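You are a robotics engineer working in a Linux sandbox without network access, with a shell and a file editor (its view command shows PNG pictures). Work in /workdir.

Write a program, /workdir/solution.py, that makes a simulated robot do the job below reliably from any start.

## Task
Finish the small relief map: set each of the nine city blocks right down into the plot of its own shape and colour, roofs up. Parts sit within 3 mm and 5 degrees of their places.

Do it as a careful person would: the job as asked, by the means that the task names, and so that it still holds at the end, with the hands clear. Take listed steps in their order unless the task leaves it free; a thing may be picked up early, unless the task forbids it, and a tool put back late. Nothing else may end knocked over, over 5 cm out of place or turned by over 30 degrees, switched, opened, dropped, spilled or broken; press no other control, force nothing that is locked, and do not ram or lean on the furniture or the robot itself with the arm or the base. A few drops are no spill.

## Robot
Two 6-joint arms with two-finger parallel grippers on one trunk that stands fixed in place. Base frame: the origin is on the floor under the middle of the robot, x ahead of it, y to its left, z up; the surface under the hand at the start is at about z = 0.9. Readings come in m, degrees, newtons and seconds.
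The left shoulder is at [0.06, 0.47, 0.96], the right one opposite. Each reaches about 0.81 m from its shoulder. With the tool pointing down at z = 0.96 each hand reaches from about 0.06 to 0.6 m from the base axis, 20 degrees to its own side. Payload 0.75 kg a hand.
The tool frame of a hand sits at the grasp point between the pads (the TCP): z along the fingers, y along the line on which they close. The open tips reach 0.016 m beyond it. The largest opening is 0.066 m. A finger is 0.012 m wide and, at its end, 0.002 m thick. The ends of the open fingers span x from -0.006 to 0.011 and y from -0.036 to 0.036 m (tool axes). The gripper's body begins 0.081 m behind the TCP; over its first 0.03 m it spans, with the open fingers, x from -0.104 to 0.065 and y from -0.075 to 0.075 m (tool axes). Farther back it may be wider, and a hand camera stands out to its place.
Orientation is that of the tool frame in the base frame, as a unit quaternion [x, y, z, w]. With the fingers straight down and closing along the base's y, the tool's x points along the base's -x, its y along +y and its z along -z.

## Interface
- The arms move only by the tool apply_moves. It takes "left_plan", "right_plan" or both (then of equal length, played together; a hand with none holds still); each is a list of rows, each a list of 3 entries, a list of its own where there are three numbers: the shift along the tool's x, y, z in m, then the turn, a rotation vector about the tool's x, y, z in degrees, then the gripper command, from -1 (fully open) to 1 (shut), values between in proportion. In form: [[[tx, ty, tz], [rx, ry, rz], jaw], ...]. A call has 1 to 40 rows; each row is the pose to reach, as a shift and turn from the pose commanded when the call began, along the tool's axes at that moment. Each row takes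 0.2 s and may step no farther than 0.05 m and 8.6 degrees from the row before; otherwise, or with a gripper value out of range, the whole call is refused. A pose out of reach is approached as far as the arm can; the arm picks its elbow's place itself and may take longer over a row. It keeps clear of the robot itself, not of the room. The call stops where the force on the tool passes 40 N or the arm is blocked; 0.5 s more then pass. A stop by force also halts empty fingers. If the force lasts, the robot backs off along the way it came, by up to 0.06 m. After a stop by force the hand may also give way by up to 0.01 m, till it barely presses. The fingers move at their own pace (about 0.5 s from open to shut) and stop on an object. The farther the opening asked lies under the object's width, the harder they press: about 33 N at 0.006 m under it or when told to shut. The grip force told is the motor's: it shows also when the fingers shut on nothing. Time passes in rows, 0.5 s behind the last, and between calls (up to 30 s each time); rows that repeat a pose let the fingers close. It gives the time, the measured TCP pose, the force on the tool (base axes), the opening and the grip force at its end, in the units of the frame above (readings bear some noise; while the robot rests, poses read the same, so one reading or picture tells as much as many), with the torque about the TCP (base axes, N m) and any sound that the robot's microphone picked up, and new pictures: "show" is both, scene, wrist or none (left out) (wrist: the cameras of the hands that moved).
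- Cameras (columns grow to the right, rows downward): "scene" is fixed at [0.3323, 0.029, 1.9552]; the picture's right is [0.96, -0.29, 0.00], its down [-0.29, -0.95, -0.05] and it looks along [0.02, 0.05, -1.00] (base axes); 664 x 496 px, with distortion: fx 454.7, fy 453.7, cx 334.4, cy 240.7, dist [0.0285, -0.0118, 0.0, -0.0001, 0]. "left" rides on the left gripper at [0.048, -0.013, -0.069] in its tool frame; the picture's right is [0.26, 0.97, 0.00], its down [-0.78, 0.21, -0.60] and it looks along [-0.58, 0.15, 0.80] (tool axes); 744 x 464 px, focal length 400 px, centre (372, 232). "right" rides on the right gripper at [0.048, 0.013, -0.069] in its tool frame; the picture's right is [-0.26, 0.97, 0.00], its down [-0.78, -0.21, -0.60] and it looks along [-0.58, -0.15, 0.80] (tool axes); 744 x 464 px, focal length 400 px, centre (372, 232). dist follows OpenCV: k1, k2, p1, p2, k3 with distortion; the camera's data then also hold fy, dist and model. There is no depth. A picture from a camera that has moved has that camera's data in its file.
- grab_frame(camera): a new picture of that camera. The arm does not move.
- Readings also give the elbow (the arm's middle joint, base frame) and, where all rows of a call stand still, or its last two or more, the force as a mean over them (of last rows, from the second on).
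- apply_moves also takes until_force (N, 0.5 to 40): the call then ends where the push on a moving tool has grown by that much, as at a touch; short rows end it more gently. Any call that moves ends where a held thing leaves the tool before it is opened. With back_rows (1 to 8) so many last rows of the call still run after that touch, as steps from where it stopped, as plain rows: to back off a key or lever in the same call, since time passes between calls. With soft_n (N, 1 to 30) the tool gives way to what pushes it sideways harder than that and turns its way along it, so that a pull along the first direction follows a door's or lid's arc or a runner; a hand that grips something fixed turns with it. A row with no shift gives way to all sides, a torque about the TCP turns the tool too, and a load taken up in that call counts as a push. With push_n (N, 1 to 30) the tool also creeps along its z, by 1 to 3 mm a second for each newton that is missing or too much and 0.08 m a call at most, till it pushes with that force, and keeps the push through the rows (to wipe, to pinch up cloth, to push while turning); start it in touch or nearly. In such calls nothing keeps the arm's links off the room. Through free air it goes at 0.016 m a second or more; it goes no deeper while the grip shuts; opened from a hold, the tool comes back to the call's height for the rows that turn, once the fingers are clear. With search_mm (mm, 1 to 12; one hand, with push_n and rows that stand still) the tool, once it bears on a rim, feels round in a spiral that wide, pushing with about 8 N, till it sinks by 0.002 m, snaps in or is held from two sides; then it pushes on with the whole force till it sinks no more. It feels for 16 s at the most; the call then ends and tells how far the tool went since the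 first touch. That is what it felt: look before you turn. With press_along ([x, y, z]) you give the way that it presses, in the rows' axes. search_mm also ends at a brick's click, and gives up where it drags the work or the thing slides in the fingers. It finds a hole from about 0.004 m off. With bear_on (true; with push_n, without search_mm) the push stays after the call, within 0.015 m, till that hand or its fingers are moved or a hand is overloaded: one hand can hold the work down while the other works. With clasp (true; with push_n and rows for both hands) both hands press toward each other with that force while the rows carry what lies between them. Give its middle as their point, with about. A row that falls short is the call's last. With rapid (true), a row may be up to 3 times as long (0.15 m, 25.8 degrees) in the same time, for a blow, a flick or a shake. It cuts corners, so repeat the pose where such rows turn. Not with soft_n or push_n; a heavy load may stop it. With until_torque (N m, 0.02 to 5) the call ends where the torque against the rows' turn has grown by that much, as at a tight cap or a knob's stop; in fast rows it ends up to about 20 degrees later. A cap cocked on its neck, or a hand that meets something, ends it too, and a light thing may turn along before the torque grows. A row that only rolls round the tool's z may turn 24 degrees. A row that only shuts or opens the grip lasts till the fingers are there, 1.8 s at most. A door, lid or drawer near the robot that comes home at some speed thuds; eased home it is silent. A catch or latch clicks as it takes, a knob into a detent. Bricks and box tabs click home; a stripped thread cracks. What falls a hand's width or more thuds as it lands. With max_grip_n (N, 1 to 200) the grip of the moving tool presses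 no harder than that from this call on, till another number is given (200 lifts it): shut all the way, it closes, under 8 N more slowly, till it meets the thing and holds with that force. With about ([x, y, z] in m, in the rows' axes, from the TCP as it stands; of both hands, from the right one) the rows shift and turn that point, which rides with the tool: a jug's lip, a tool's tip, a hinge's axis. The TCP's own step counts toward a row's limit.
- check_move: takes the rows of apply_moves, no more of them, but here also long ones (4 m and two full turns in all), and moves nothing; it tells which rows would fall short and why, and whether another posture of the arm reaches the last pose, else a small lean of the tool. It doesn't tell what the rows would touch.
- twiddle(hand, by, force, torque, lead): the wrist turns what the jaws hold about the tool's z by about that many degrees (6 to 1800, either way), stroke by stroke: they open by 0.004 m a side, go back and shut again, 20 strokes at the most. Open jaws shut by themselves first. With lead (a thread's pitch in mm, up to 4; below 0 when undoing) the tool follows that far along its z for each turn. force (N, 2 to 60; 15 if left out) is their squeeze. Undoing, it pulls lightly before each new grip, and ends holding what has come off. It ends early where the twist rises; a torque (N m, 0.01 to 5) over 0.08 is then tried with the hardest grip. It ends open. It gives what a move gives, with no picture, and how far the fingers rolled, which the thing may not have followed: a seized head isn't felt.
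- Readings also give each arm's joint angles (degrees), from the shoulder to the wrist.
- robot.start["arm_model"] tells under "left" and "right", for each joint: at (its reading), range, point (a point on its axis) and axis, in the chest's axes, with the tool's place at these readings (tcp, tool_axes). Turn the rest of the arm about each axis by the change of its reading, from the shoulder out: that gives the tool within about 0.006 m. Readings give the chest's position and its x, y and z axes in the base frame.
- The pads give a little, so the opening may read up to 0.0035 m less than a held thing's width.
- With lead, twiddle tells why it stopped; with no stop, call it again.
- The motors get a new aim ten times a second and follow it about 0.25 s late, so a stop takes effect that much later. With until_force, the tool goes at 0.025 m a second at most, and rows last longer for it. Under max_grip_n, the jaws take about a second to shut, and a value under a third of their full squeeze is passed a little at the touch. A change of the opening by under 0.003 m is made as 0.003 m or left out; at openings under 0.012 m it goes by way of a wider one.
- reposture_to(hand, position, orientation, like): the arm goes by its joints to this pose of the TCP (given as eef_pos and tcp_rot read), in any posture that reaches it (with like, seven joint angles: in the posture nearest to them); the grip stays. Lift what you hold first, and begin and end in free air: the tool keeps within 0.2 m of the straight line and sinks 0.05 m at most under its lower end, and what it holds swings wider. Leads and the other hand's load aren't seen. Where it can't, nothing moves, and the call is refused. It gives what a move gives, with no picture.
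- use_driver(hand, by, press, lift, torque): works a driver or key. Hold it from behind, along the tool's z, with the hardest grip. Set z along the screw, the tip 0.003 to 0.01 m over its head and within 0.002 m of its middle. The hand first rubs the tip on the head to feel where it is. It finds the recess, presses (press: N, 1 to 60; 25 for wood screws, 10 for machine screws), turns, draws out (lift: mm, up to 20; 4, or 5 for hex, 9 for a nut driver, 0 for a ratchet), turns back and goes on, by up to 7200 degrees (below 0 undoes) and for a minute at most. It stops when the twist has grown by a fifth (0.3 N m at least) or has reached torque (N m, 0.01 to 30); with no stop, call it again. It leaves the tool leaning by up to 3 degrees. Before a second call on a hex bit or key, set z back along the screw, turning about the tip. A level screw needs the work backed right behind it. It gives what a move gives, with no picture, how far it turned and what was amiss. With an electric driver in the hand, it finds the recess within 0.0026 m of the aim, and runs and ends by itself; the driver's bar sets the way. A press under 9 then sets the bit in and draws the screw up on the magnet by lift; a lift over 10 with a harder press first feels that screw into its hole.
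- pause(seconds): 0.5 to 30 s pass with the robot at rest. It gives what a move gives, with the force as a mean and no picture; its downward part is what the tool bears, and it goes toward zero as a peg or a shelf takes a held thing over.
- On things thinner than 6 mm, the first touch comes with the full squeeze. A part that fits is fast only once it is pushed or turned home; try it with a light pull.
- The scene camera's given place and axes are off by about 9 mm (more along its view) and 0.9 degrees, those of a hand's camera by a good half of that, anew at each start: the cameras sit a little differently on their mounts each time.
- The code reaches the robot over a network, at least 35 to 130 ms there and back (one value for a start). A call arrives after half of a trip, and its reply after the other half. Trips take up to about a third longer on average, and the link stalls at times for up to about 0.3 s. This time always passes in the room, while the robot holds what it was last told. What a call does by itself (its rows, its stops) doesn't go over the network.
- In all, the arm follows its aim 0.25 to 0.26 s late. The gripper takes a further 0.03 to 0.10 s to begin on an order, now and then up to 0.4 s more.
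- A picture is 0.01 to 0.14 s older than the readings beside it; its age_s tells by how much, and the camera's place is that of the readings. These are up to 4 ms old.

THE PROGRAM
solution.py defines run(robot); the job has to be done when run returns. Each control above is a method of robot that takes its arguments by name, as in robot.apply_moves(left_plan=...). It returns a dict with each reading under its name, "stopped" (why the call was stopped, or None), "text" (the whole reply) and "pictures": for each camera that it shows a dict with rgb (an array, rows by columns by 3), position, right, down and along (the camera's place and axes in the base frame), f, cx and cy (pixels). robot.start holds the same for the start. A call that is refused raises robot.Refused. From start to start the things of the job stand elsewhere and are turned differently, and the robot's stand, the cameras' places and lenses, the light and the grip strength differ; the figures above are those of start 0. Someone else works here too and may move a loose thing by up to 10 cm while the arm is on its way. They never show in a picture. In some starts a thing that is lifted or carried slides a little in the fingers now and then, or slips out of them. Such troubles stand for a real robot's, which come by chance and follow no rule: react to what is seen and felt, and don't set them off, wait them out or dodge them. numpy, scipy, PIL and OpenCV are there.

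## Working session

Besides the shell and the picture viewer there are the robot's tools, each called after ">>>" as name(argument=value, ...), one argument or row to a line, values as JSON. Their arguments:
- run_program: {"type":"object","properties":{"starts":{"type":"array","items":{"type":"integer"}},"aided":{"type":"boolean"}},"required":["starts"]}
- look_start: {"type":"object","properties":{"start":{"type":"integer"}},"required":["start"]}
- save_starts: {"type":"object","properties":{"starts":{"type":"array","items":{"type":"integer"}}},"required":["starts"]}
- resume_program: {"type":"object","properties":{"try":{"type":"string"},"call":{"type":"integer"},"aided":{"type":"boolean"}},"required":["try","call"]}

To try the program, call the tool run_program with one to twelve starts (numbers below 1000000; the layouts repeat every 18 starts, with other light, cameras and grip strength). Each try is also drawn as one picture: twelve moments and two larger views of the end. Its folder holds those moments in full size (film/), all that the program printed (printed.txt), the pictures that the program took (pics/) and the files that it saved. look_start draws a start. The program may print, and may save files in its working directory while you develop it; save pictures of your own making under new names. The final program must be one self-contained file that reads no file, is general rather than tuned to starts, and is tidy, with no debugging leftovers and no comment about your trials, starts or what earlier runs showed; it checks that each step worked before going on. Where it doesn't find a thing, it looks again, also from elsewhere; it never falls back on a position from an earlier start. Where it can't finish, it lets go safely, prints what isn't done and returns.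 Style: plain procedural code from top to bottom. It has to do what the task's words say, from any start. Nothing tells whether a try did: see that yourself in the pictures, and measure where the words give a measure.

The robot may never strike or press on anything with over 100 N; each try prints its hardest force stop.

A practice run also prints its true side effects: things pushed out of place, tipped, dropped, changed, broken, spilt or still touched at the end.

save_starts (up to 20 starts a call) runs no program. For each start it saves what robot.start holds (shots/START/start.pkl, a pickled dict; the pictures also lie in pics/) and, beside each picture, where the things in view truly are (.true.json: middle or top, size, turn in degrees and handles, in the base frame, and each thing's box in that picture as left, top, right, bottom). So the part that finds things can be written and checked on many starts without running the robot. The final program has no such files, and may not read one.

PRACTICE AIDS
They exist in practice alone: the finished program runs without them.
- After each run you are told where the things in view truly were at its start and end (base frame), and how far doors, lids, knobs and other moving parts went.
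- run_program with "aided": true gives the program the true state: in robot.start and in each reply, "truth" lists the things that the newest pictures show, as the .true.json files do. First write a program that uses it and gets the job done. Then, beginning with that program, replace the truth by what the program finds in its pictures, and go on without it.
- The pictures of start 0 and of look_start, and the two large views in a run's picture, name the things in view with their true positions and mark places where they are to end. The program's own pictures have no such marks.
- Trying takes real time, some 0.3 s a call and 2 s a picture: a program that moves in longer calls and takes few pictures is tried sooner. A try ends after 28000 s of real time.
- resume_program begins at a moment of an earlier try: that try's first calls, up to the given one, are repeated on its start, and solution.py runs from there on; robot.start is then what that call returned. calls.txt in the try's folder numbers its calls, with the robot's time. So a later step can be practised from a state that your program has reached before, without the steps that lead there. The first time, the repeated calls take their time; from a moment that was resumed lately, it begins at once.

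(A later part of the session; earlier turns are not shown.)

```bash
cd /workdir && cat src/a_model.py src/b_vision.py
```

```text
"""Finish the relief map: set the nine city blocks into their plots.

The scene camera finds the board and the blocks. Each arm is calibrated on the
board, and every grasp and every insertion is aimed with the hand's camera.
Poses are 4 x 4 matrices in metres; angles are in degrees.
"""
import itertools
import math

import cv2
import numpy as np
from scipy.spatial.transform import Rotation

HANDS = ('left', 'right')
TABLE = 0.9

# The board and its blocks, in mm about the board's middle.
FRAME = [-105.9, -85.9, 105.9, -85.9, 105.9, 85.9, -105.9, 85.9]
STREET, FLOOR, PLAY = 0.0188, 0.0121, 0.00045
PLOTS = [
    # colour, body height, corners, then height and corners of each roof
    ('grey', 18.3, [-96.1, 43.6, -53.8, 36.5, -24.3, 76.1, -96.1, 76.1],
     [[22.6, -91.7, 47.3, -76.5, 44.7, -67.0, 71.6, -91.8, 71.6],
      [23.6, -73.6, 44.2, -55.7, 41.3, -48.3, 51.2, -69.9, 53.2],
      [21.1, -68.8, 55.9, -46.0, 54.4, -33.2, 71.6, -62.3, 71.5]]),
    ('pink', 20.1, [-44.3, 35.6, 39.1, 28.8, 15.4, 76.1, -14.0, 76.1],
     [[24.9, -36.1, 39.3, -2.3, 36.5, 0.5, 71.6, -11.3, 72.0],
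      [24.8, 3.2, 36.1, 31.4, 33.8, 25.6, 48.3, 2.9, 49.9],
      [23.0, 2.9, 53.5, 22.4, 52.4, 12.8, 71.7, 2.6, 71.7]]),
    ('orange', 18.3, [48.7, 28.0, 96.1, 24.5, 96.1, 76.1, 24.7, 76.1],
     [[22.4, 51.5, 32.1, 74.1, 30.2, 65.3, 71.8, 31.6, 71.8],
      [23.0, 77.3, 30.1, 91.8, 29.0, 91.9, 50.2, 73.7, 50.9],
      [21.6, 73.0, 55.0, 91.8, 54.5, 91.8, 71.7, 70.1, 71.8]]),
    ('pink', 20.1, [-96.1, -33.5, -35.7, -26.6, -55.2, 28.4, -96.1, 35.2],
     [[24.3, -91.9, -28.6, -61.8, -25.2, -71.8, 26.7, -91.8, 30.1],
      [24.4, -57.8, -24.7, -41.7, -22.8, -48.2, -4.6, -62.2, -5.1],
      [23.0, -63.3, 0.2, -49.9, 0.3, -58.5, 24.5, -69.1, 26.2]]),
    ('orange', 18.3, [-27.3, -25.6, 13.6, -21.2, 39.0, 20.5, -46.1, 27.4],
     [[21.3, -24.3, -20.9, -13.4, -19.7, -17.7, 20.7, -39.7, 22.5],
      [21.4, -10.5, -19.4, 11.0, -17.0, 23.2, 2.9, -11.3, 4.1],
      [23.4, -11.5, 8.1, 25.3, 6.4, 31.7, 16.8, -11.9, 20.3]]),
    ('grey', 20.1, [23.9, -20.1, 96.1, -12.4, 96.1, 16.2, 48.3, 19.7],
     [[24.5, 32.3, -14.7, 61.1, -11.6, 70.6, 13.6, 50.5, 15.1],
      [22.0, 66.0, -11.0, 91.5, -8.3, 91.6, 0.6, 69.5, -0.3],
      [24.4, 70.2, 2.1, 91.6, 2.7, 91.6, 12.1, 73.8, 13.4]]),
    ('orange', 18.3, [-96.1, -76.1, -58.6, -76.1, -37.4, -35.1, -96.1, -41.8],
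     [[22.9, -91.7, -71.7, -81.5, -71.8, -76.1, -43.9, -91.8, -45.7],
      [22.2, -79.0, -71.8, -61.2, -71.6, -55.2, -60.0, -76.6, -61.2],
      [20.5, -75.8, -58.4, -53.5, -56.8, -45.1, -40.3, -72.3, -43.5]]),
    ('grey', 20.1, [-49.3, -76.1, 33.8, -76.1, 13.5, -29.5, -27.4, -33.9],
     [[22.4, -41.9, -71.8, -11.8, -71.7, -9.3, -36.6, -24.4, -38.3],
      [24.4, -6.1, -71.7, 26.9, -71.5, 19.7, -55.0, -6.2, -55.9],
      [22.2, -6.2, -52.2, 17.9, -51.2, 10.4, -34.3, -6.4, -36.3]]),
    ('pink', 18.3, [42.8, -76.1, 96.1, -76.1, 96.1, -20.7, 22.1, -28.6],
     [[21.6, 45.7, -71.7, 65.3, -71.6, 55.5, -29.4, 28.5, -32.3],
      [22.1, 69.0, -71.7, 91.7, -71.7, 91.7, -50.7, 65.2, -52.2],
      [22.6, 64.3, -48.0, 91.7, -46.0, 91.7, -25.5, 60.6, -28.8]]),
]
# Hues as log(red / green), log(blue / green), and how far they may stray.
HUES = {'grey': (0.0, 0.0, 0.16), 'pink': (0.5, 0.3, 0.3), 'orange': (0.4, -0.55, 0.28)}

# The arms: joints are azimuth, shoulder, elbow, roll, pitch and turn.
SHOULDERS = {'left': np.array([0.06, 0.47, 0.96]), 'right': np.array([0.06, -0.47, 0.96])}
UPPER_ARM, FOREARM, HAND, CRANK = 0.3059, 0.3, 0.1997, 11.31
JOINT_LOW = np.array([-150, -100, 20, -130, 10, -173])
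JOINT_HIGH = np.array([150, 68, 170, 130, 124.5, 173])
FINGERTIP = np.array([0.00355, 0.0, 0.0154])
OPEN = 0.066

# How an edge shows: as any change of colour, or with the lighter or the darker side to its left.
ANY, LIGHT, DARK = range(3)


# ---------------------------------------------------------------- geometry

def first_of(entry):
    return entry[0]


def frame(rotation=np.eye(3), place=(0, 0, 0)):
    T = np.eye(4)
    T[:3, :3] = rotation
    T[:3, 3] = place
    return T


def shift(x, y, z):
    return frame(place=(x, y, z))


def turn(axis, angle):
    i, j = {'x': (1, 2), 'y': (2, 0), 'z': (0, 1)}[axis]
    T = np.eye(4)
    T[i, i] = T[j, j] = math.cos(math.radians(angle))
    T[j, i] = math.sin(math.radians(angle))
    T[i, j] = -T[j, i]
    return T


def inverse(T):
    return frame(T[:3, :3].T, -T[:3, :3].T @ T[:3, 3])


def apply(T, points):
    return points @ T[:3, :3].T + T[:3, 3]


def twist(vector):
    return frame(Rotation.from_rotvec(vector[3:]).as_matrix(), vector[:3])


def untwist(T):
    return np.r_[T[:3, 3], Rotation.from_matrix(T[:3, :3]).as_rotvec()]


def heading(T):
    return math.degrees(math.atan2(T[1, 0], T[0, 0]))


def lean(T):
    return math.degrees(math.acos(np.clip(T[2, 2], -1, 1)))


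def angle_between(first, second):
    return math.degrees(np.linalg.norm(untwist(inverse(first) @ second)[3:]))


def lying(x, y, yaw):
    return shift(x, y, TABLE) @ turn('z', yaw)


def unit(vector):
    return vector / (np.linalg.norm(vector, axis=-1, keepdims=True) + 1e-12)


def ring(quad, z):
    corners = np.c_[quad, np.full(len(quad), z)]
    return np.stack([corners, np.roll(corners, -1, 0)], 1)


def prism(quad, bottom, top):
    """The six planes (n, d) of a prism; inside it, n . p < d."""
    sides = unit(np.roll(quad, -1, 0) - quad)
    normals = np.c_[sides[:, 1], -sides[:, 0]]
    return np.vstack([np.c_[normals, np.zeros(4), (normals * quad).sum(1)], [0, 0, 1, top], [0, 0, -1, -bottom]])


def moved(T, solids, grow=0.0):
    normals = solids[..., :3] @ T[:3, :3].T
    return np.concatenate([normals, (solids[..., 3] + normals @ T[:3, 3] + grow)[..., None]], -1)


def inside(solids, points, margin=0.0):
    return (solids[..., :3] @ points.T < solids[..., 3:] + margin).all(1).any()


def inset(quad, margin):
    planes = prism(quad, 0, 1)[:4]
    return np.array([np.linalg.solve(planes[[i - 1, i], :2], planes[[i - 1, i], 3] - margin) for i in range(4)])


def corners_of(numbers):
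    return np.reshape(numbers, (4, 2)) / 1000


# ---------------------------------------------------------------- models

def block_model(colour, height, plot, roofs):
    """A block about the middle of its underside; 'seat' is its place on the board."""
    moments = cv2.moments(np.float32(plot).reshape(4, 2))
    middle = np.array([moments['m10'], moments['m01']]) / moments['m00'] / 1000
    quad, top = inset(corners_of(plot), PLAY) - middle, height / 1000
    roofs = [(corners_of(roof[1:]) - middle, roof[0] / 1000) for roof in roofs]
    uprights = np.stack([ring(quad, 0)[:, 0], ring(quad, top)[:, 0]], 1)
    edges = np.concatenate([ring(quad, top), ring(quad, 0), uprights] + [ring(*roof) for roof in roofs])
    return dict(colour=colour, quad=quad, top=top, seat=shift(*middle, FLOOR), edges=edges, contrast=np.full(len(edges), ANY),
                solids=np.array([prism(quad, 0, top)] + [prism(roof, top, z) for roof, z in roofs]),
                patch=np.c_[np.concatenate([quad * 0.75, (quad + np.roll(quad, 1, 0)) * 0.37, quad * 0.3]), np.full(12, top)])


def fallen_models(block):
    """The block lying on its roofs or standing on one of its sides; 'rest' is its pose in such a model."""
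    middle = np.array([0, 0, block['top'] / 2])
    rests = [shift(0, 0, block['edges'][..., 2].max()) @ turn('x', 180)]
    for x, y, _, distance in block['solids'][0, :4]:
        rests.append(shift(-middle[2], 0, distance) @ turn('y', 90) @ turn('z', -math.degrees(math.atan2(y, x))))
    return [dict(block, rest=rest, top=apply(rest, middle)[2], edges=apply(rest, block['edges']), solids=moved(rest, block['solids']),
                 patch=apply(rest, block['patch'] - middle)) for rest in rests]


def board_model(seated):
    """The board about the middle of its underside, with the blocks that sit in it at the given poses."""
    quad = corners_of(FRAME)
    rims = np.concatenate([ring(quad, STREET)] + [ring(corners_of(plot[2])[::-1], STREET)
                                                  for index, plot in enumerate(PLOTS) if index not in seated])
    edges = np.concatenate([rims] + [apply(pose, BLOCKS[index]['edges']) for index, pose in seated.items()])
    solids = np.concatenate([prism(quad, 0, STREET)[None]] + [moved(pose, BLOCKS[index]['solids']) for index, pose in seated.items()])
    return dict(colour=None, quad=quad, top=FLOOR + 0.021 if seated else STREET, edges=edges, solids=solids, play=PLAY,
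                contrast=np.where(np.arange(len(edges)) < len(rims), LIGHT, ANY))


def finger_model(width):
    """The ends of the two fingers in the tool frame."""
    edges, solids = [], []
    for side in (1, -1):
        y = width * 500
        outline = np.array([[[-13.8, y + 3.4, -19.6], [-1.35, y, 15.4]], [[-1.35, y, 15.4], [8.45, y, 15.4]],
                            [[8.45, y + 2.05, 15.4], [15.6, y + 17.05, -19.6]]]) * [1, side, 1]
        edges.append(outline[:, ::side])
        inner = [0, -side, -0.099, -y - 1.52]
        solids.append([[0, 0, 1, 15.4], [0, 0, -1, 55], [1, 0, 0.204, 11.59], [-1, 0, 0.356, 6.83], inner,
                       [0, side, 0.429, y + 8.66]])
        solids.append([[0.5, 0, 1, -14], [0, 0, -1, 55], [1, 0, 0, 24], [-1, 0, 0, 2], inner, [0, side, 0, y + 27]])
    solids = np.array(solids) * [1, 1, 1, 0.001]
    return dict(contrast=np.full(6, DARK), edges=np.concatenate(edges) / 1000,
                solids=solids / np.linalg.norm(solids[..., :3], axis=2, keepdims=True))


BLOCKS = [block_model(*plot) for plot in PLOTS]
BOARD = board_model({})
BASE = prism(BOARD['quad'], -0.01, FLOOR)[None]
NOTHING = np.zeros((0, 6, 4))


def forward(hand, q):
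    base = frame(place=SHOULDERS[hand]) @ turn('z', q[0])
    elbow = base @ turn('y', q[1] + CRANK) @ shift(0, 0, UPPER_ARM)
    wrist = elbow @ turn('y', q[2] - CRANK) @ shift(0, 0, FOREARM)
    return wrist @ turn('z', q[3]) @ turn('y', q[4]) @ turn('z', q[5]) @ shift(0, 0, HAND)


def joints(hand, T):
    """Joint angles for a tool pose; beyond its reach the arm is stretched toward it."""
    wrist = T[:3, 3] - HAND * T[:3, 2] - SHOULDERS[hand]
    span = min(math.sqrt(wrist @ wrist), UPPER_ARM + FOREARM - 1e-6)
    azimuth = math.degrees(math.atan2(wrist[1], wrist[0]))
    bend = math.acos((span ** 2 - UPPER_ARM ** 2 - FOREARM ** 2) / (2 * UPPER_ARM * FOREARM))
    rise = math.acos((span ** 2 + UPPER_ARM ** 2 - FOREARM ** 2) / (2 * UPPER_ARM * span))
    shoulder = math.degrees(math.atan2(math.hypot(wrist[0], wrist[1]), wrist[2]) - rise) - CRANK
    elbow = math.degrees(bend) + CRANK
    M = (turn('z', azimuth) @ turn('y', shoulder + elbow))[:3, :3].T @ T[:3, :3]
    wrist_angles = math.atan2(M[1, 2], M[0, 2]), math.acos(min(M[2, 2], 1.0)), math.atan2(M[2, 1], -M[2, 0])
    return np.array([azimuth, shoulder, elbow, *map(math.degrees, wrist_angles)])


# ---------------------------------------------------------------- vision

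def make_view(picture):
    axes = np.array([picture['right'], picture['down'], picture['along']], float).T
    image = cv2.GaussianBlur(np.asarray(picture['rgb'], np.float32), (0, 0), 0.7)
    image *= np.float32(np.clip(215 / (np.percentile(image.max(2), 99.5) + 1), 1, 2))
    return dict(image=image, pose=frame(Rotation.from_matrix(axes).as_matrix(), picture['position']),
                focal=np.array([picture['f'], picture.get('fy', picture['f'])]), fingers=NOTHING,
                centre=np.array([picture['cx'], picture['cy']]) - 0.5, dist=np.array(picture.get('dist', np.zeros(5))))


def project(view, points):
    """Pixels of points given in the camera's frame."""
    rays = points[..., :2] / np.maximum(points[..., 2:], 1e-3)
    k = view['dist']
    if k.any():
        r2 = np.minimum((rays ** 2).sum(-1, keepdims=True), 2.0)
        rays = rays * (1 + r2 * (k[0] + r2 * (k[1] + r2 * k[4])))
    return rays * view['focal'] + view['centre']


def sample(image, pixels):
    flat = pixels.reshape(-1, 2).astype(np.float32)
    padded = np.pad(flat, ((0, 1024 - len(flat) % 1024), (0, 0))).reshape(-1, 1024, 2)
    values = cv2.remap(image, padded, None, cv2.INTER_LINEAR, borderMode=cv2.BORDER_REPLICATE)
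    return values.reshape((-1,) + image.shape[2:])[:len(flat)].reshape(pixels.shape[:-1] + image.shape[2:])


def in_picture(view, pixels):
    return ((pixels > 3) & (pixels < np.array(view['image'].shape[1::-1]) - 4)).all(-1)


def hue_of(rgb):
    logs = np.log(rgb + 4)
    return logs[..., ::2] - logs[..., 1:2]


def likeness(rgb, hue):
    """From 1 where the colour has that hue to -1 where it has not."""
    away = np.linalg.norm(hue_of(rgb) - hue[:2], axis=-1) / hue[2]
    return np.where(rgb.max(-1) > 70, np.clip(3 - 3.2 * away, -1, 1), -1).astype(np.float32)


def hidden(points, solids):
    """Which camera-frame points lie in or behind one of the convex solids."""
    slope = np.einsum('pi,sfi->psf', points, solids[..., :3])
    t = solids[..., 3] / np.where(np.abs(slope) < 1e-12, 1e-12, slope)
    return (np.where(slope < 0, t, 0).max(2) < np.minimum(np.where(slope >= 0, t, 1).min(2), 1)).any(1)


def edge_points(view, model, T, others, step):
    """Points in sight on the model's edges, with their directions and contrasts, for the camera-frame pose T."""
    starts, sides = model['edges'][:, 0], model['edges'][:, 1] - model['edges'][:, 0]
    counts = np.maximum((np.linalg.norm(sides, axis=1) / step).astype(int), 1)
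    edge = np.repeat(np.arange(len(starts)), counts)
    part = (np.arange(len(edge)) - np.repeat(np.cumsum(counts) - counts, counts) + 1) / (counts[edge] + 1)
    points = starts[edge] + part[:, None] * sides[edge]
    seen = apply(T, points)
    solids = np.concatenate([moved(T, model['solids'], -0.0002), others])
    keep = in_picture(view, project(view, seen)) & ~hidden(seen, solids)
    return points[keep], unit(sides[edge[keep]]), model['contrast'][edge[keep]]


def cross_directions(view, T, points, directions):
    pixels = project(view, apply(T, points))
    along = unit(project(view, apply(T, points + 0.0005 * directions)) - pixels)
    return pixels, np.c_[-along[:, 1], along[:, 0]]


def find_edges(view, contrast, pixels, normals, reach):
    """The likeliest edge across each pixel: how far off it lies and how sharp it is."""
    steps = np.arange(-reach - 2, reach + 3)
    sideways = np.array([-1.5, 0, 1.5])[:, None] * (normals @ [[0, -1], [1, 0]])[:, None, None]
    profile = sample(view['image'], pixels[:, None, None] + steps[:, None, None] * normals[:, None, None] + sideways).mean(2)
    colour, light, dark = ((values[:, :-2] - values[:, 2:]) / 2 for values in (profile, profile.min(2), 60 * np.log(profile.max(2) + 10)))
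    slope = np.choose(contrast[:, None], [np.linalg.norm(colour, axis=2) / 1.5, light, dark])
    middle, steps = slope[:, 1:-1], steps[2:-2]
    peak = (middle >= slope[:, :-2]) & (middle >= slope[:, 2:])
    merit = peak * np.sqrt(np.maximum(middle, 0)) * np.exp(-0.5 * (steps / reach) ** 2)
    best, row = merit.argmax(1), np.arange(len(slope))
    a, b, c = slope[row, best], slope[row, best + 1], slope[row, best + 2]
    offsets = steps[best] + np.clip(0.5 * (a - c) / np.minimum(a - 2 * b + c, -1e-6), -0.5, 0.5)
    return offsets, np.where(merit[row, best] > 0, b, 0)


def doubt(mm, degrees):
    """Information matrix of a pose that is known so well."""
    return np.diag(1 / np.r_[np.ones(3) * mm / 1000, np.radians(np.ones(3) * degrees)] ** 2)


def fit(view, model, pose, prior, slack=0.003, others=NOTHING):
    """Draw a pose onto the picture's edges. Returns it with the share of edges that agree."""
    to_camera = inverse(view['pose'])
    start = T = to_camera @ pose
    others = np.concatenate([view['fingers'], moved(to_camera, others, 0.0005)])
    pixel = max(np.linalg.norm(T[:3, 3]), 0.06) / view['focal'][0]
    first = max(slack / pixel, 2.0)
    for reach in np.geomspace(first, 2, 3 + int(2 * math.log2(first / 2))).round().astype(int):
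        points, directions, contrast = edge_points(view, model, T, others, min(5 * pixel, 0.004))
        if len(points) < 15:
            return pose, 0.0
        pixels, normals = cross_directions(view, T, points, directions)
        offsets, sharpness = find_edges(view, contrast, pixels, normals, reach)
        targets, scale = pixels + offsets[:, None] * normals, max(reach / 3, 0.7)
        for _ in range(4):
            seen = apply(T, points)
            errors = ((targets - project(view, seen)) * normals).sum(1)
            weights = 0.1 * np.clip(sharpness / 6, 0, 1) ** 2 / (1 + (errors / scale) ** 2) ** 2 / scale ** 2
            gain = normals * view['focal'] / seen[:, 2:]
            gain = np.c_[gain, -(gain * seen[:, :2]).sum(1) / seen[:, 2]] @ T[:3, :3]
            jacobian = np.c_[gain, np.cross(points, gain)]
            pull = jacobian.T @ (weights * errors) + prior @ untwist(inverse(T) @ start)
            T = T @ twist(np.linalg.solve(jacobian.T @ (jacobian * weights[:, None]) + prior, pull))
    tolerance = np.hypot(1, (contrast == ANY) * model.get('play', 0) / pixel)
    return view['pose'] @ T, float(np.mean(np.clip(sharpness / 3, 0, 1) / (1 + (errors / tolerance) ** 4)))


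def best_fit(view, model, starts, prior, others, good=0.9, slack=0.003):
    """Fit from each start in turn, till one is good."""
    best = (None, -1.0)
    for start in starts:
        best = max(best, fit(view, model, start, prior, slack, others), key=lambda entry: entry[1])
        if best[1] > good:
            break
    return best


def plane_grid(half_x, half_y, cell, z):
    x, y = np.meshgrid(np.arange(-half_x, half_x + 1) * cell, np.arange(-half_y, half_y + 1) * cell)
    return np.dstack([x, y, np.full(x.shape, z)])


def search(view, model, pose, span, yaws, cell, count=1):
    """The best matches among the poses that are shifted and turned in the plane of the given one."""
    T = inverse(view['pose']) @ pose
    radius = int(np.linalg.norm(model['quad'], axis=1).max() / cell) + 8
    spans = (np.ones(2) * span / cell).astype(int)
    seen = apply(T, plane_grid(*(spans + radius), cell, model['top']))
    pixels = project(view, seen)
    blur = 0.4 * cell * view['focal'][0] / np.linalg.norm(T[:3, 3])
    flat = sample(cv2.GaussianBlur(view['image'], (0, 0), blur), pixels)
    usable = cv2.erode(np.uint8(in_picture(view, pixels) & (flat.max(2) > 60)), np.ones((3, 3)))
    slope = (cv2.Sobel(flat, cv2.CV_32F, 1, 0) + 1j * cv2.Sobel(flat, cv2.CV_32F, 0, 1)) / 8
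    signed = (model['contrast'] == LIGHT).all()
    field = np.take_along_axis(slope, flat.argmin(2)[..., None], 2)[..., 0] if signed else (slope ** 2).mean(2)
    field /= np.abs(field) + (5 if signed else 40)
    hue = likeness(flat, HUES[model['colour']]) if model['colour'] else np.zeros(flat.shape[:2])
    layers = cv2.GaussianBlur(np.float32(np.dstack([field.real, field.imag, hue]) * usable[..., None]), (0, 0), 0.7)
    eye = inverse(T)[:3, 3]

    def on_plane(points, yaw):
        rays = apply(turn('z', yaw), points) - eye
        return eye + rays * (model['top'] - eye[2]) / rays[:, 2:]

    best, best_yaw = np.full(2 * spans[::-1] + 1, -9.0), np.zeros(2 * spans[::-1] + 1)
    for yaw in yaws:
        points, directions, _ = edge_points(view, model, T @ turn('z', yaw), NOTHING, 1.5 * cell)
        starts, ends = (on_plane((points + way * directions)[np.abs(directions[:, 2]) < 0.99], yaw) for way in (0, 0.001))
        points, directions = starts, unit(ends - starts)
        across = (1j * directions[:, 0] - directions[:, 1]) ** (1 if signed else 2)
        marks = np.c_[across.real, across.imag, np.zeros(len(points))] / max(len(points), 1)
        if model['colour']:
            points = np.r_[points, on_plane(model['patch'], yaw)]
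            marks = np.r_[marks, np.tile([0, 0, 0.4 / len(model['patch'])], (len(model['patch']), 1))]
        column, row = np.clip((points[:, :2] / cell).round().astype(int) + radius, 0, 2 * radius).T
        template = np.zeros((2 * radius + 1, 2 * radius + 1, 3), np.float32)
        np.add.at(template, (row, column), marks)
        scores = cv2.matchTemplate(layers, template, cv2.TM_CCORR)
        best, best_yaw = np.maximum(best, scores), np.where(scores > best, yaw, best_yaw)
    rows, columns = np.nonzero(best >= cv2.dilate(best, np.ones((7, 7))))
    order = np.argsort(-best[rows, columns])[:count]
    return [(best[r, c], pose @ shift((c - spans[0]) * cell, (r - spans[1]) * cell, 0) @ turn('z', best_yaw[r, c]))
            for r, c in zip(rows[order], columns[order])]


def scan(view, model, pose, moves, gap):
    """The given world-frame moves of a pose, ordered by how well the model's edges then match."""
    to_camera = inverse(view['pose'])
    points, directions, _ = edge_points(view, model, to_camera @ pose, view['fingers'], 0.004)
    _, normals = cross_directions(view, to_camera @ pose, points, directions)
    poses = to_camera @ moves @ pose
    pixels = project(view, np.einsum('mij,pj->mpi', poses[:, :3, :3], points) + poses[:, None, :3, 3])
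    if (model['contrast'] == DARK).all():
        image = cv2.GaussianBlur(np.clip(view['image'].max(2), 50, 110), (0, 0), 0.7 * gap)
        scores = sample(image, pixels - gap * normals) - sample(image, pixels + gap * normals)
    else:
        image = cv2.GaussianBlur(view['image'], (0, 0), 0.5 * gap)
        step = np.linalg.norm(sample(image, pixels - gap * normals) - sample(image, pixels + gap * normals), axis=-1)
        scores = step / (step + 25) * in_picture(view, pixels)
    return moves[np.argsort(-scores.sum(1))] @ pose
```

```bash
cd /workdir && cat src/c_motion.py src/e_calib.py; cat dev/build.py src/z_dev.py src/z_stress.py
```

```text
# ---------------------------------------------------------------- motion
# 'rig' holds the robot, its last reply and what is known of each arm. Poses are
# true ones: the joint offsets turn them into readings and back. A joint follows
# its command only beyond a dead zone, so the command runs ahead of the aim.

DEAD_ZONE = np.array([0.2, 0.58, 0.4, 0.14, 0.06, 0.28])
# What a degree of each joint is worth in metres of error: the wrist does the fine work.
RELUCTANCE = np.array([4, 4, 4, 0.5, 0.5, 0.15]) / 1000


def make_rig(robot):
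    rig = dict(robot=robot, reply=robot.start)
    for hand in HANDS:
        read = read_pose(rig, hand)
        mount = inverse(read) @ make_view(robot.start['pictures'][hand])['pose']
        rig[hand] = dict(aim=joints(hand, read), ahead=np.zeros(6), offsets=np.zeros(6), mount=mount, opening=OPEN)
    return rig


def read_pose(rig, hand):
    return frame(Rotation.from_quat(rig['reply'][hand + '_tcp_rot']).as_matrix(), rig['reply'][hand + '_eef_pos'])


def tool_pose(rig, hand):
    return forward(hand, joints(hand, read_pose(rig, hand)) + rig[hand]['offsets'])


def aim_of(rig, hand):
    return forward(hand, rig[hand]['aim'] + rig[hand]['offsets'])


def raised(pose, height):
    return shift(0, 0, height) @ pose


def spin_between(hand, start, goal):
    """The turn about the upright from start to goal, by the way that the wrist's joint allows."""
    change = joints(hand, goal) - joints(hand, start)
    rough = change[0] - change[5]
    spin = heading(goal @ turn('z', 90)) - heading(start @ turn('z', 90))
    return rough + (spin - rough + 180) % 360 - 180


def line(start, goal, spin=0.0, step=0.03):
    """Poses from start to goal, one for each row."""
    rest = untwist(inverse(turn('z', spin) @ start) @ goal)[3:]
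    way = goal[:3, 3] - start[:3, 3]
    count = 1 + int(max(np.linalg.norm(way) / step, (abs(spin) + math.degrees(np.linalg.norm(rest))) / (240 * step)))
    return [frame((turn('z', spin * part) @ start @ twist(np.r_[0, 0, 0, rest * part]))[:3, :3], start[:3, 3] + way * part)
            for part in np.arange(1, count + 1) / count]


def aim_for(rig, hand, pose):
    """The joint readings for a pose, or for a nearby one if the arm cannot take it."""
    inward = np.r_[unit(SHOULDERS[hand][:2] - pose[:2, 3]), 0]
    for way in np.arange(0, 0.08, 0.001):
        q = joints(hand, shift(*way * inward) @ pose) - rig[hand]['offsets']
        if q[2] > JOINT_LOW[2]:
            break
    return np.clip(q, JOINT_LOW, JOINT_HIGH)


def play(rig, hand, path, **options):
    """Send poses to one arm. Returns whether it went through them all."""
    arm = rig[hand]
    jaw = float(np.clip(1 - 2 * arm['opening'] / OPEN, -1, 1))
    commands = [forward(hand, arm['aim'] + arm['ahead'])]
    for pose in path:
        aim = aim_for(rig, hand, pose)
        arm.update(aim=aim, ahead=np.clip(arm['ahead'] + 4 * (aim - arm['aim']), -DEAD_ZONE, DEAD_ZONE))
        commands += line(commands[-1], forward(hand, aim + arm['ahead']), step=0.035)
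    for first in range(0, len(commands) - 1, 40):
        steps = [untwist(inverse(commands[first]) @ command) for command in commands[first + 1:first + 41]]
        rows = [[step[:3].tolist(), np.degrees(step[3:]).tolist(), jaw] for step in steps]
        rig['reply'] = rig['robot'].apply_moves(**{hand + '_plan': rows}, **options)
        if rig['reply']['stopped'] or 'out of reach' in rig['reply']['text']:
            arm.update(aim=joints(hand, read_pose(rig, hand)), ahead=np.zeros(6))
            return False
    return True


def go(rig, hand, goals, step=0.03, **options):
    path = [aim_of(rig, hand)]
    for goal in goals:
        path += line(path[-1], goal, step=step)
    return play(rig, hand, path[1:] + path[-1:], **options)


def nudge(rig, hand, goals, step=0.03, **options):
    """Like go, but the command keeps the lead that it has over the arm."""
    lead = inverse(tool_pose(rig, hand)) @ aim_of(rig, hand)
    return go(rig, hand, [goal @ lead for goal in goals], step, **options)


def settle(rig, hand, goal, points, across, upright, tries=10):
    """Creep up on the goal till the given tool-frame points lie that near their places, or the arm does not follow."""
    lead = (aim_of(rig, hand) - tool_pose(rig, hand))[:3, 3]
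    for left in range(tries, -1, -1):
        now = tool_pose(rig, hand)
        errors = apply(goal - now, points)
        if np.linalg.norm(errors[:, :2], axis=1).max() < across and abs(errors[:, 2].mean()) < upright:
            return True
        if not left or np.linalg.norm((aim_of(rig, hand) - now)[:3, 3] - lead) > 0.011:
            return False
        q = joints(hand, now)
        jacobian = np.array([apply(forward(hand, q + 0.01 * step) - now, points).ravel() / 0.01 for step in np.eye(6)]).T
        change = np.linalg.solve(jacobian.T @ jacobian + len(points) * np.diag(RELUCTANCE ** 2), jacobian.T @ errors.ravel())
        gain = 0.9 if left == tries else 0.7
        if not play(rig, hand, [forward(hand, rig[hand]['aim'] + rig[hand]['offsets'] + gain * change)] * 2):
            return False


def set_opening(rig, hand, opening):
    rig[hand]['opening'] = min(opening, OPEN)
    play(rig, hand, [aim_of(rig, hand)] * 3)


def gap_of(rig, hand):
    return rig['reply'][hand + '_width']


def look(rig, hand):
    play(rig, hand, [aim_of(rig, hand)], show='wrist')
    view = make_view(rig['reply']['pictures'][hand])
    view['pose'] = tool_pose(rig, hand) @ rig[hand]['mount']
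    view['fingers'] = moved(inverse(rig[hand]['mount']), finger_model(gap_of(rig, hand))['solids'], 0.001)
    return view


# ---------------------------------------------------------------- calibration

def fit_fingers(view, mount, width):
    """The camera's true place on the hand, from the outline of the fingers."""
    model, view = finger_model(width), dict(view, pose=mount, fingers=NOTHING)
    moves = np.array([shift(*way) for way in np.mgrid[-18:19:1.5, -18:19:1.5, -24:25:3].reshape(3, -1).T / 1000])
    pose, support = fit(view, model, scan(view, model, np.eye(4), moves, 4)[0], doubt(5, 0.3))
    return inverse(pose) @ mount, support


def sight_board(view, pose, span, yaws):
    """The fit of the empty board in the picture of a hand that is not calibrated yet."""
    hits = [hit for z in np.arange(-0.032, 0.033, 0.008) for hit in search(view, BOARD, raised(pose, z), span, yaws, 0.002, 2)]
    starts = [start for _, start in sorted(hits, key=first_of, reverse=True)[:8]]
    return best_fit(view, BOARD, starts, doubt(20, 6), NOTHING, 0.88, 0.01)


def about_tips(angles):
    return shift(*FINGERTIP) @ twist(np.r_[0, 0, 0, np.radians(angles)]) @ shift(*-FINGERTIP)


def solve_offsets(sightings, board):
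    """From (hand, joints read, board seen from the tool): for each arm six joint offsets and three
    angles of its camera; the board's pose; and the worst miss that remains, in standard deviations."""
    def place(x):
        return board @ shift(*x[18:21] / 1000) @ turn('z', x[21])

    def misses(x):
        out = [x / ([2.5] * 6 + [0.5] * 3 + [2.5] * 6 + [0.5] * 3 + [15, 15, 1.5, 1])]
        for hand, q, seen in sightings:
            own = x[9 * HANDS.index(hand):][:9]
            found = forward(hand, q + own[:6]) @ about_tips(own[6:]) @ seen
            out.append(untwist(inverse(place(x)) @ found) / np.repeat([0.0008, 0.004], 3))
        return np.concatenate(out)

    x = np.zeros(22)
    for _ in range(4):
        miss = misses(x)
        jacobian = np.array([(misses(x + 0.001 * step) - miss) / 0.001 for step in np.eye(22)]).T
        x -= np.linalg.lstsq(jacobian, miss, rcond=None)[0]
    return dict(zip(HANDS, (x[:9], x[9:18]))), place(x), np.abs(misses(x)[22:]).max()


def calibrate(rig, world):
    """Each hand looks at the board from several sides. Returns whether the views agree."""
    sightings = []
    for hand in HANDS:
        arm, used, mounts, seen = rig[hand], [], [], []
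        middle = world['board'][:3, 3] + 0.04 * unit(SHOULDERS[hand] - world['board'][:3, 3])
        for distance in (0.3, 0.2, 0.26, 0.2, 0.24):
            def merit(entry):
                q = joints(hand, entry[1])
                return entry[0] - min([np.linalg.norm((q - other) * [1, 1, 1, 1, 1, 0.5]) for other in used], default=0) / 20
            choices = standpoints(rig, world, hand, middle, distance)
            if not choices:
                continue
            pose = min(choices, key=merit)[1]
            used.append(joints(hand, pose))
            approach(rig, world, hand, pose)
            view = look(rig, hand)
            mounts.append(fit_fingers(view, arm['mount'], gap_of(rig, hand)))
            board, support = sight_board(view, world['board'], 0.08, range(-12, 13, 2))
            note('    view %.2f fingers %.2f' % (support, mounts[-1][1]), dd(world['board'], board))
            if support > 0.75:
                seen.append((joints(hand, read_pose(rig, hand)), inverse(view['pose']) @ board))
        mount, support = max(mounts, key=lambda entry: entry[1], default=(None, 0))
        if support < 0.6 or len(seen) < 2:
            return False
        arm['mount'] = mount
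        sightings += [(hand, q, mount @ board) for q, board in seen]
    found, board, worst = solve_offsets(sightings, world['board'])
    note('calibration', found, worst, len(sightings))
    if worst > 5:
        return False
    for hand in HANDS:
        rig[hand].update(offsets=found[hand][:6], mount=about_tips(found[hand][6:]) @ rig[hand]['mount'])
    world['board'] = board
    return True
import sys,glob
parts=sorted(glob.glob('/workdir/src/[a-y]_*.py'))+['/workdir/src/z_%s.py'%n for n in sys.argv[1:]]
s=''.join(open(p).read() for p in parts)
if not sys.argv[1:]:
    s=''.join(l for l in s.splitlines(True) if not l.lstrip().startswith('note('))
open('/workdir/solution.py','w').write(s); print(s.count('\n'),'lines')


import pickle
np.set_printoptions(precision=2, suppress=True, linewidth=200)
LOG = []
def note(*a):
    print('[%d]' % len(LOG), *a, file=open('notes.txt', 'a'))
def dd(A, B):
    v = untwist(inverse(A) @ B); return np.r_[v[:3] * 1000, np.degrees(v[3:])]
class Recorder:
    def __init__(self, robot):
        self.robot, self.start, self.Refused = robot, robot.start, robot.Refused
    def __getattr__(self, name):
        def call(**kw):
            r = getattr(self.robot, name)(**kw)
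            LOG.append((name, kw, {**r, 'pictures': {k: {a: b for a, b in p.items() if a != 'rgb'} for k, p in r.get('pictures', {}).items()}}))
            if r.get('stopped') or 'out of reach' in r['text']:
                note('   !!', r['stopped'], [l for l in r['text'].split('\n') if not l.startswith(('left', 'right', 'chest', 'time_s', 'truth'))][:3])
            return r
        return call
_look = look
VIEWS = {}
def look(rig, hand):
    view = _look(rig, hand)
    VIEWS[len(LOG)] = dict(hand=hand, pose=view['pose'], fingers=view['fingers'], tool=tool_pose(rig, hand), offsets=rig[hand]['offsets'],
                           world={k: (v.copy() if hasattr(v, 'copy') else v) for k, v in WORLD[0].items() if k in ('board', 'loose', 'seated')})
    return view
WORLD = []
_prepare = prepare
def prepare(rig, world):
    WORLD.append(world)
    return _prepare(rig, world)
main = run
def run(robot):
    try:
        main(Recorder(robot))
    finally:
        pickle.dump(dict(start=robot.start, log=LOG, views=VIEWS), open('log.pkl', 'wb'))
exec_marker = None
RNG = [None]
FAULTS = []
_insert, _travel, _pick_up = insert, travel, pick_up
LOAD = [None]
COUNT = [0]
def pick_up(rig, world, hand, index, grasp):
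    if RNG[0] is None:
        RNG[0] = np.random.default_rng(int(abs(rig['robot'].start['left_eef_pos'][0]) * 1e4) + int(rig['robot'].start['pictures']['scene']['f'] * 10))
        kinds = ['dropboard', 'dropboard', 'dropboard', 'perch', 'board', 'toss']
        RNG[0].shuffle(kinds)
        FAULTS.extend(zip(sorted(RNG[0].choice(9, 5, replace=False)), kinds))
    LOAD[0] = _pick_up(rig, world, hand, index, grasp)
    if LOAD[0] and due(world, 'board'):
        a = RNG[0].uniform(0, 6.28)
        world['board'] = shift(0.08 * math.cos(a), 0.08 * math.sin(a), 0) @ world['board'] @ turn('z', RNG[0].uniform(-15, 15))
    if LOAD[0] and lean(LOAD[0]['origin']) < 5 and due(world, 'toss'):
        place = LOAD[0]['origin'][:3, 3] * [1, 1, 0] + [0, 0, 1.0]
        poses = [pointing(place, yaw, 70) for yaw in range(0, 360, 15)]
        _travel(rig, world, hand, min(poses, key=lambda p: strain(rig, hand, p)), True)
        set_opening(rig, hand, OPEN)
        set_opening(rig, hand, 0)
    return LOAD[0]
def due(world, kind):
    if FAULTS and FAULTS[0][0] <= len(world['seated']) and FAULTS[0][1] == kind:
        note('FAULT', FAULTS.pop(0)[1])
        return True
def insert(rig, world, load, corner):
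    hand = load['hand']
    if due(world, 'perch'):
        a, r = RNG[0].uniform(0, 6.28), RNG[0].uniform(0.002, 0.006)
        pose = load['seat'] @ shift(r * math.cos(a), r * math.sin(a), DEPTH + 0.002) @ turn('z', RNG[0].uniform(-3, 3))
        go(rig, hand, [raised(pose, 0.015) @ inverse(load['held'])])
        bring(rig, load, pose, [0, 1, 2, 3], 0.001, 0.001, 5)
        return True
    if due(world, 'dropboard'):
        go(rig, hand, [shift(*RNG[0].uniform(-0.03, 0.03, 2), 0) @ aim_of(rig, hand)])
        set_opening(rig, hand, OPEN)
        set_opening(rig, hand, 0)
        return False
    return _insert(rig, world, load, corner)
def travel(rig, world, hand, goal, level=False, **kw):
    if level and due(world, 'droptravel'):
        start = aim_of(rig, hand)
        part = RNG[0].uniform(0.3, 0.7)
        _travel(rig, world, hand, frame(start[:3, :3], start[:3, 3] * (1 - part) + goal[:3, 3] * part), level)
        set_opening(rig, hand, OPEN)
        set_opening(rig, hand, 0)
    return _travel(rig, world, hand, goal, level, **kw)
```

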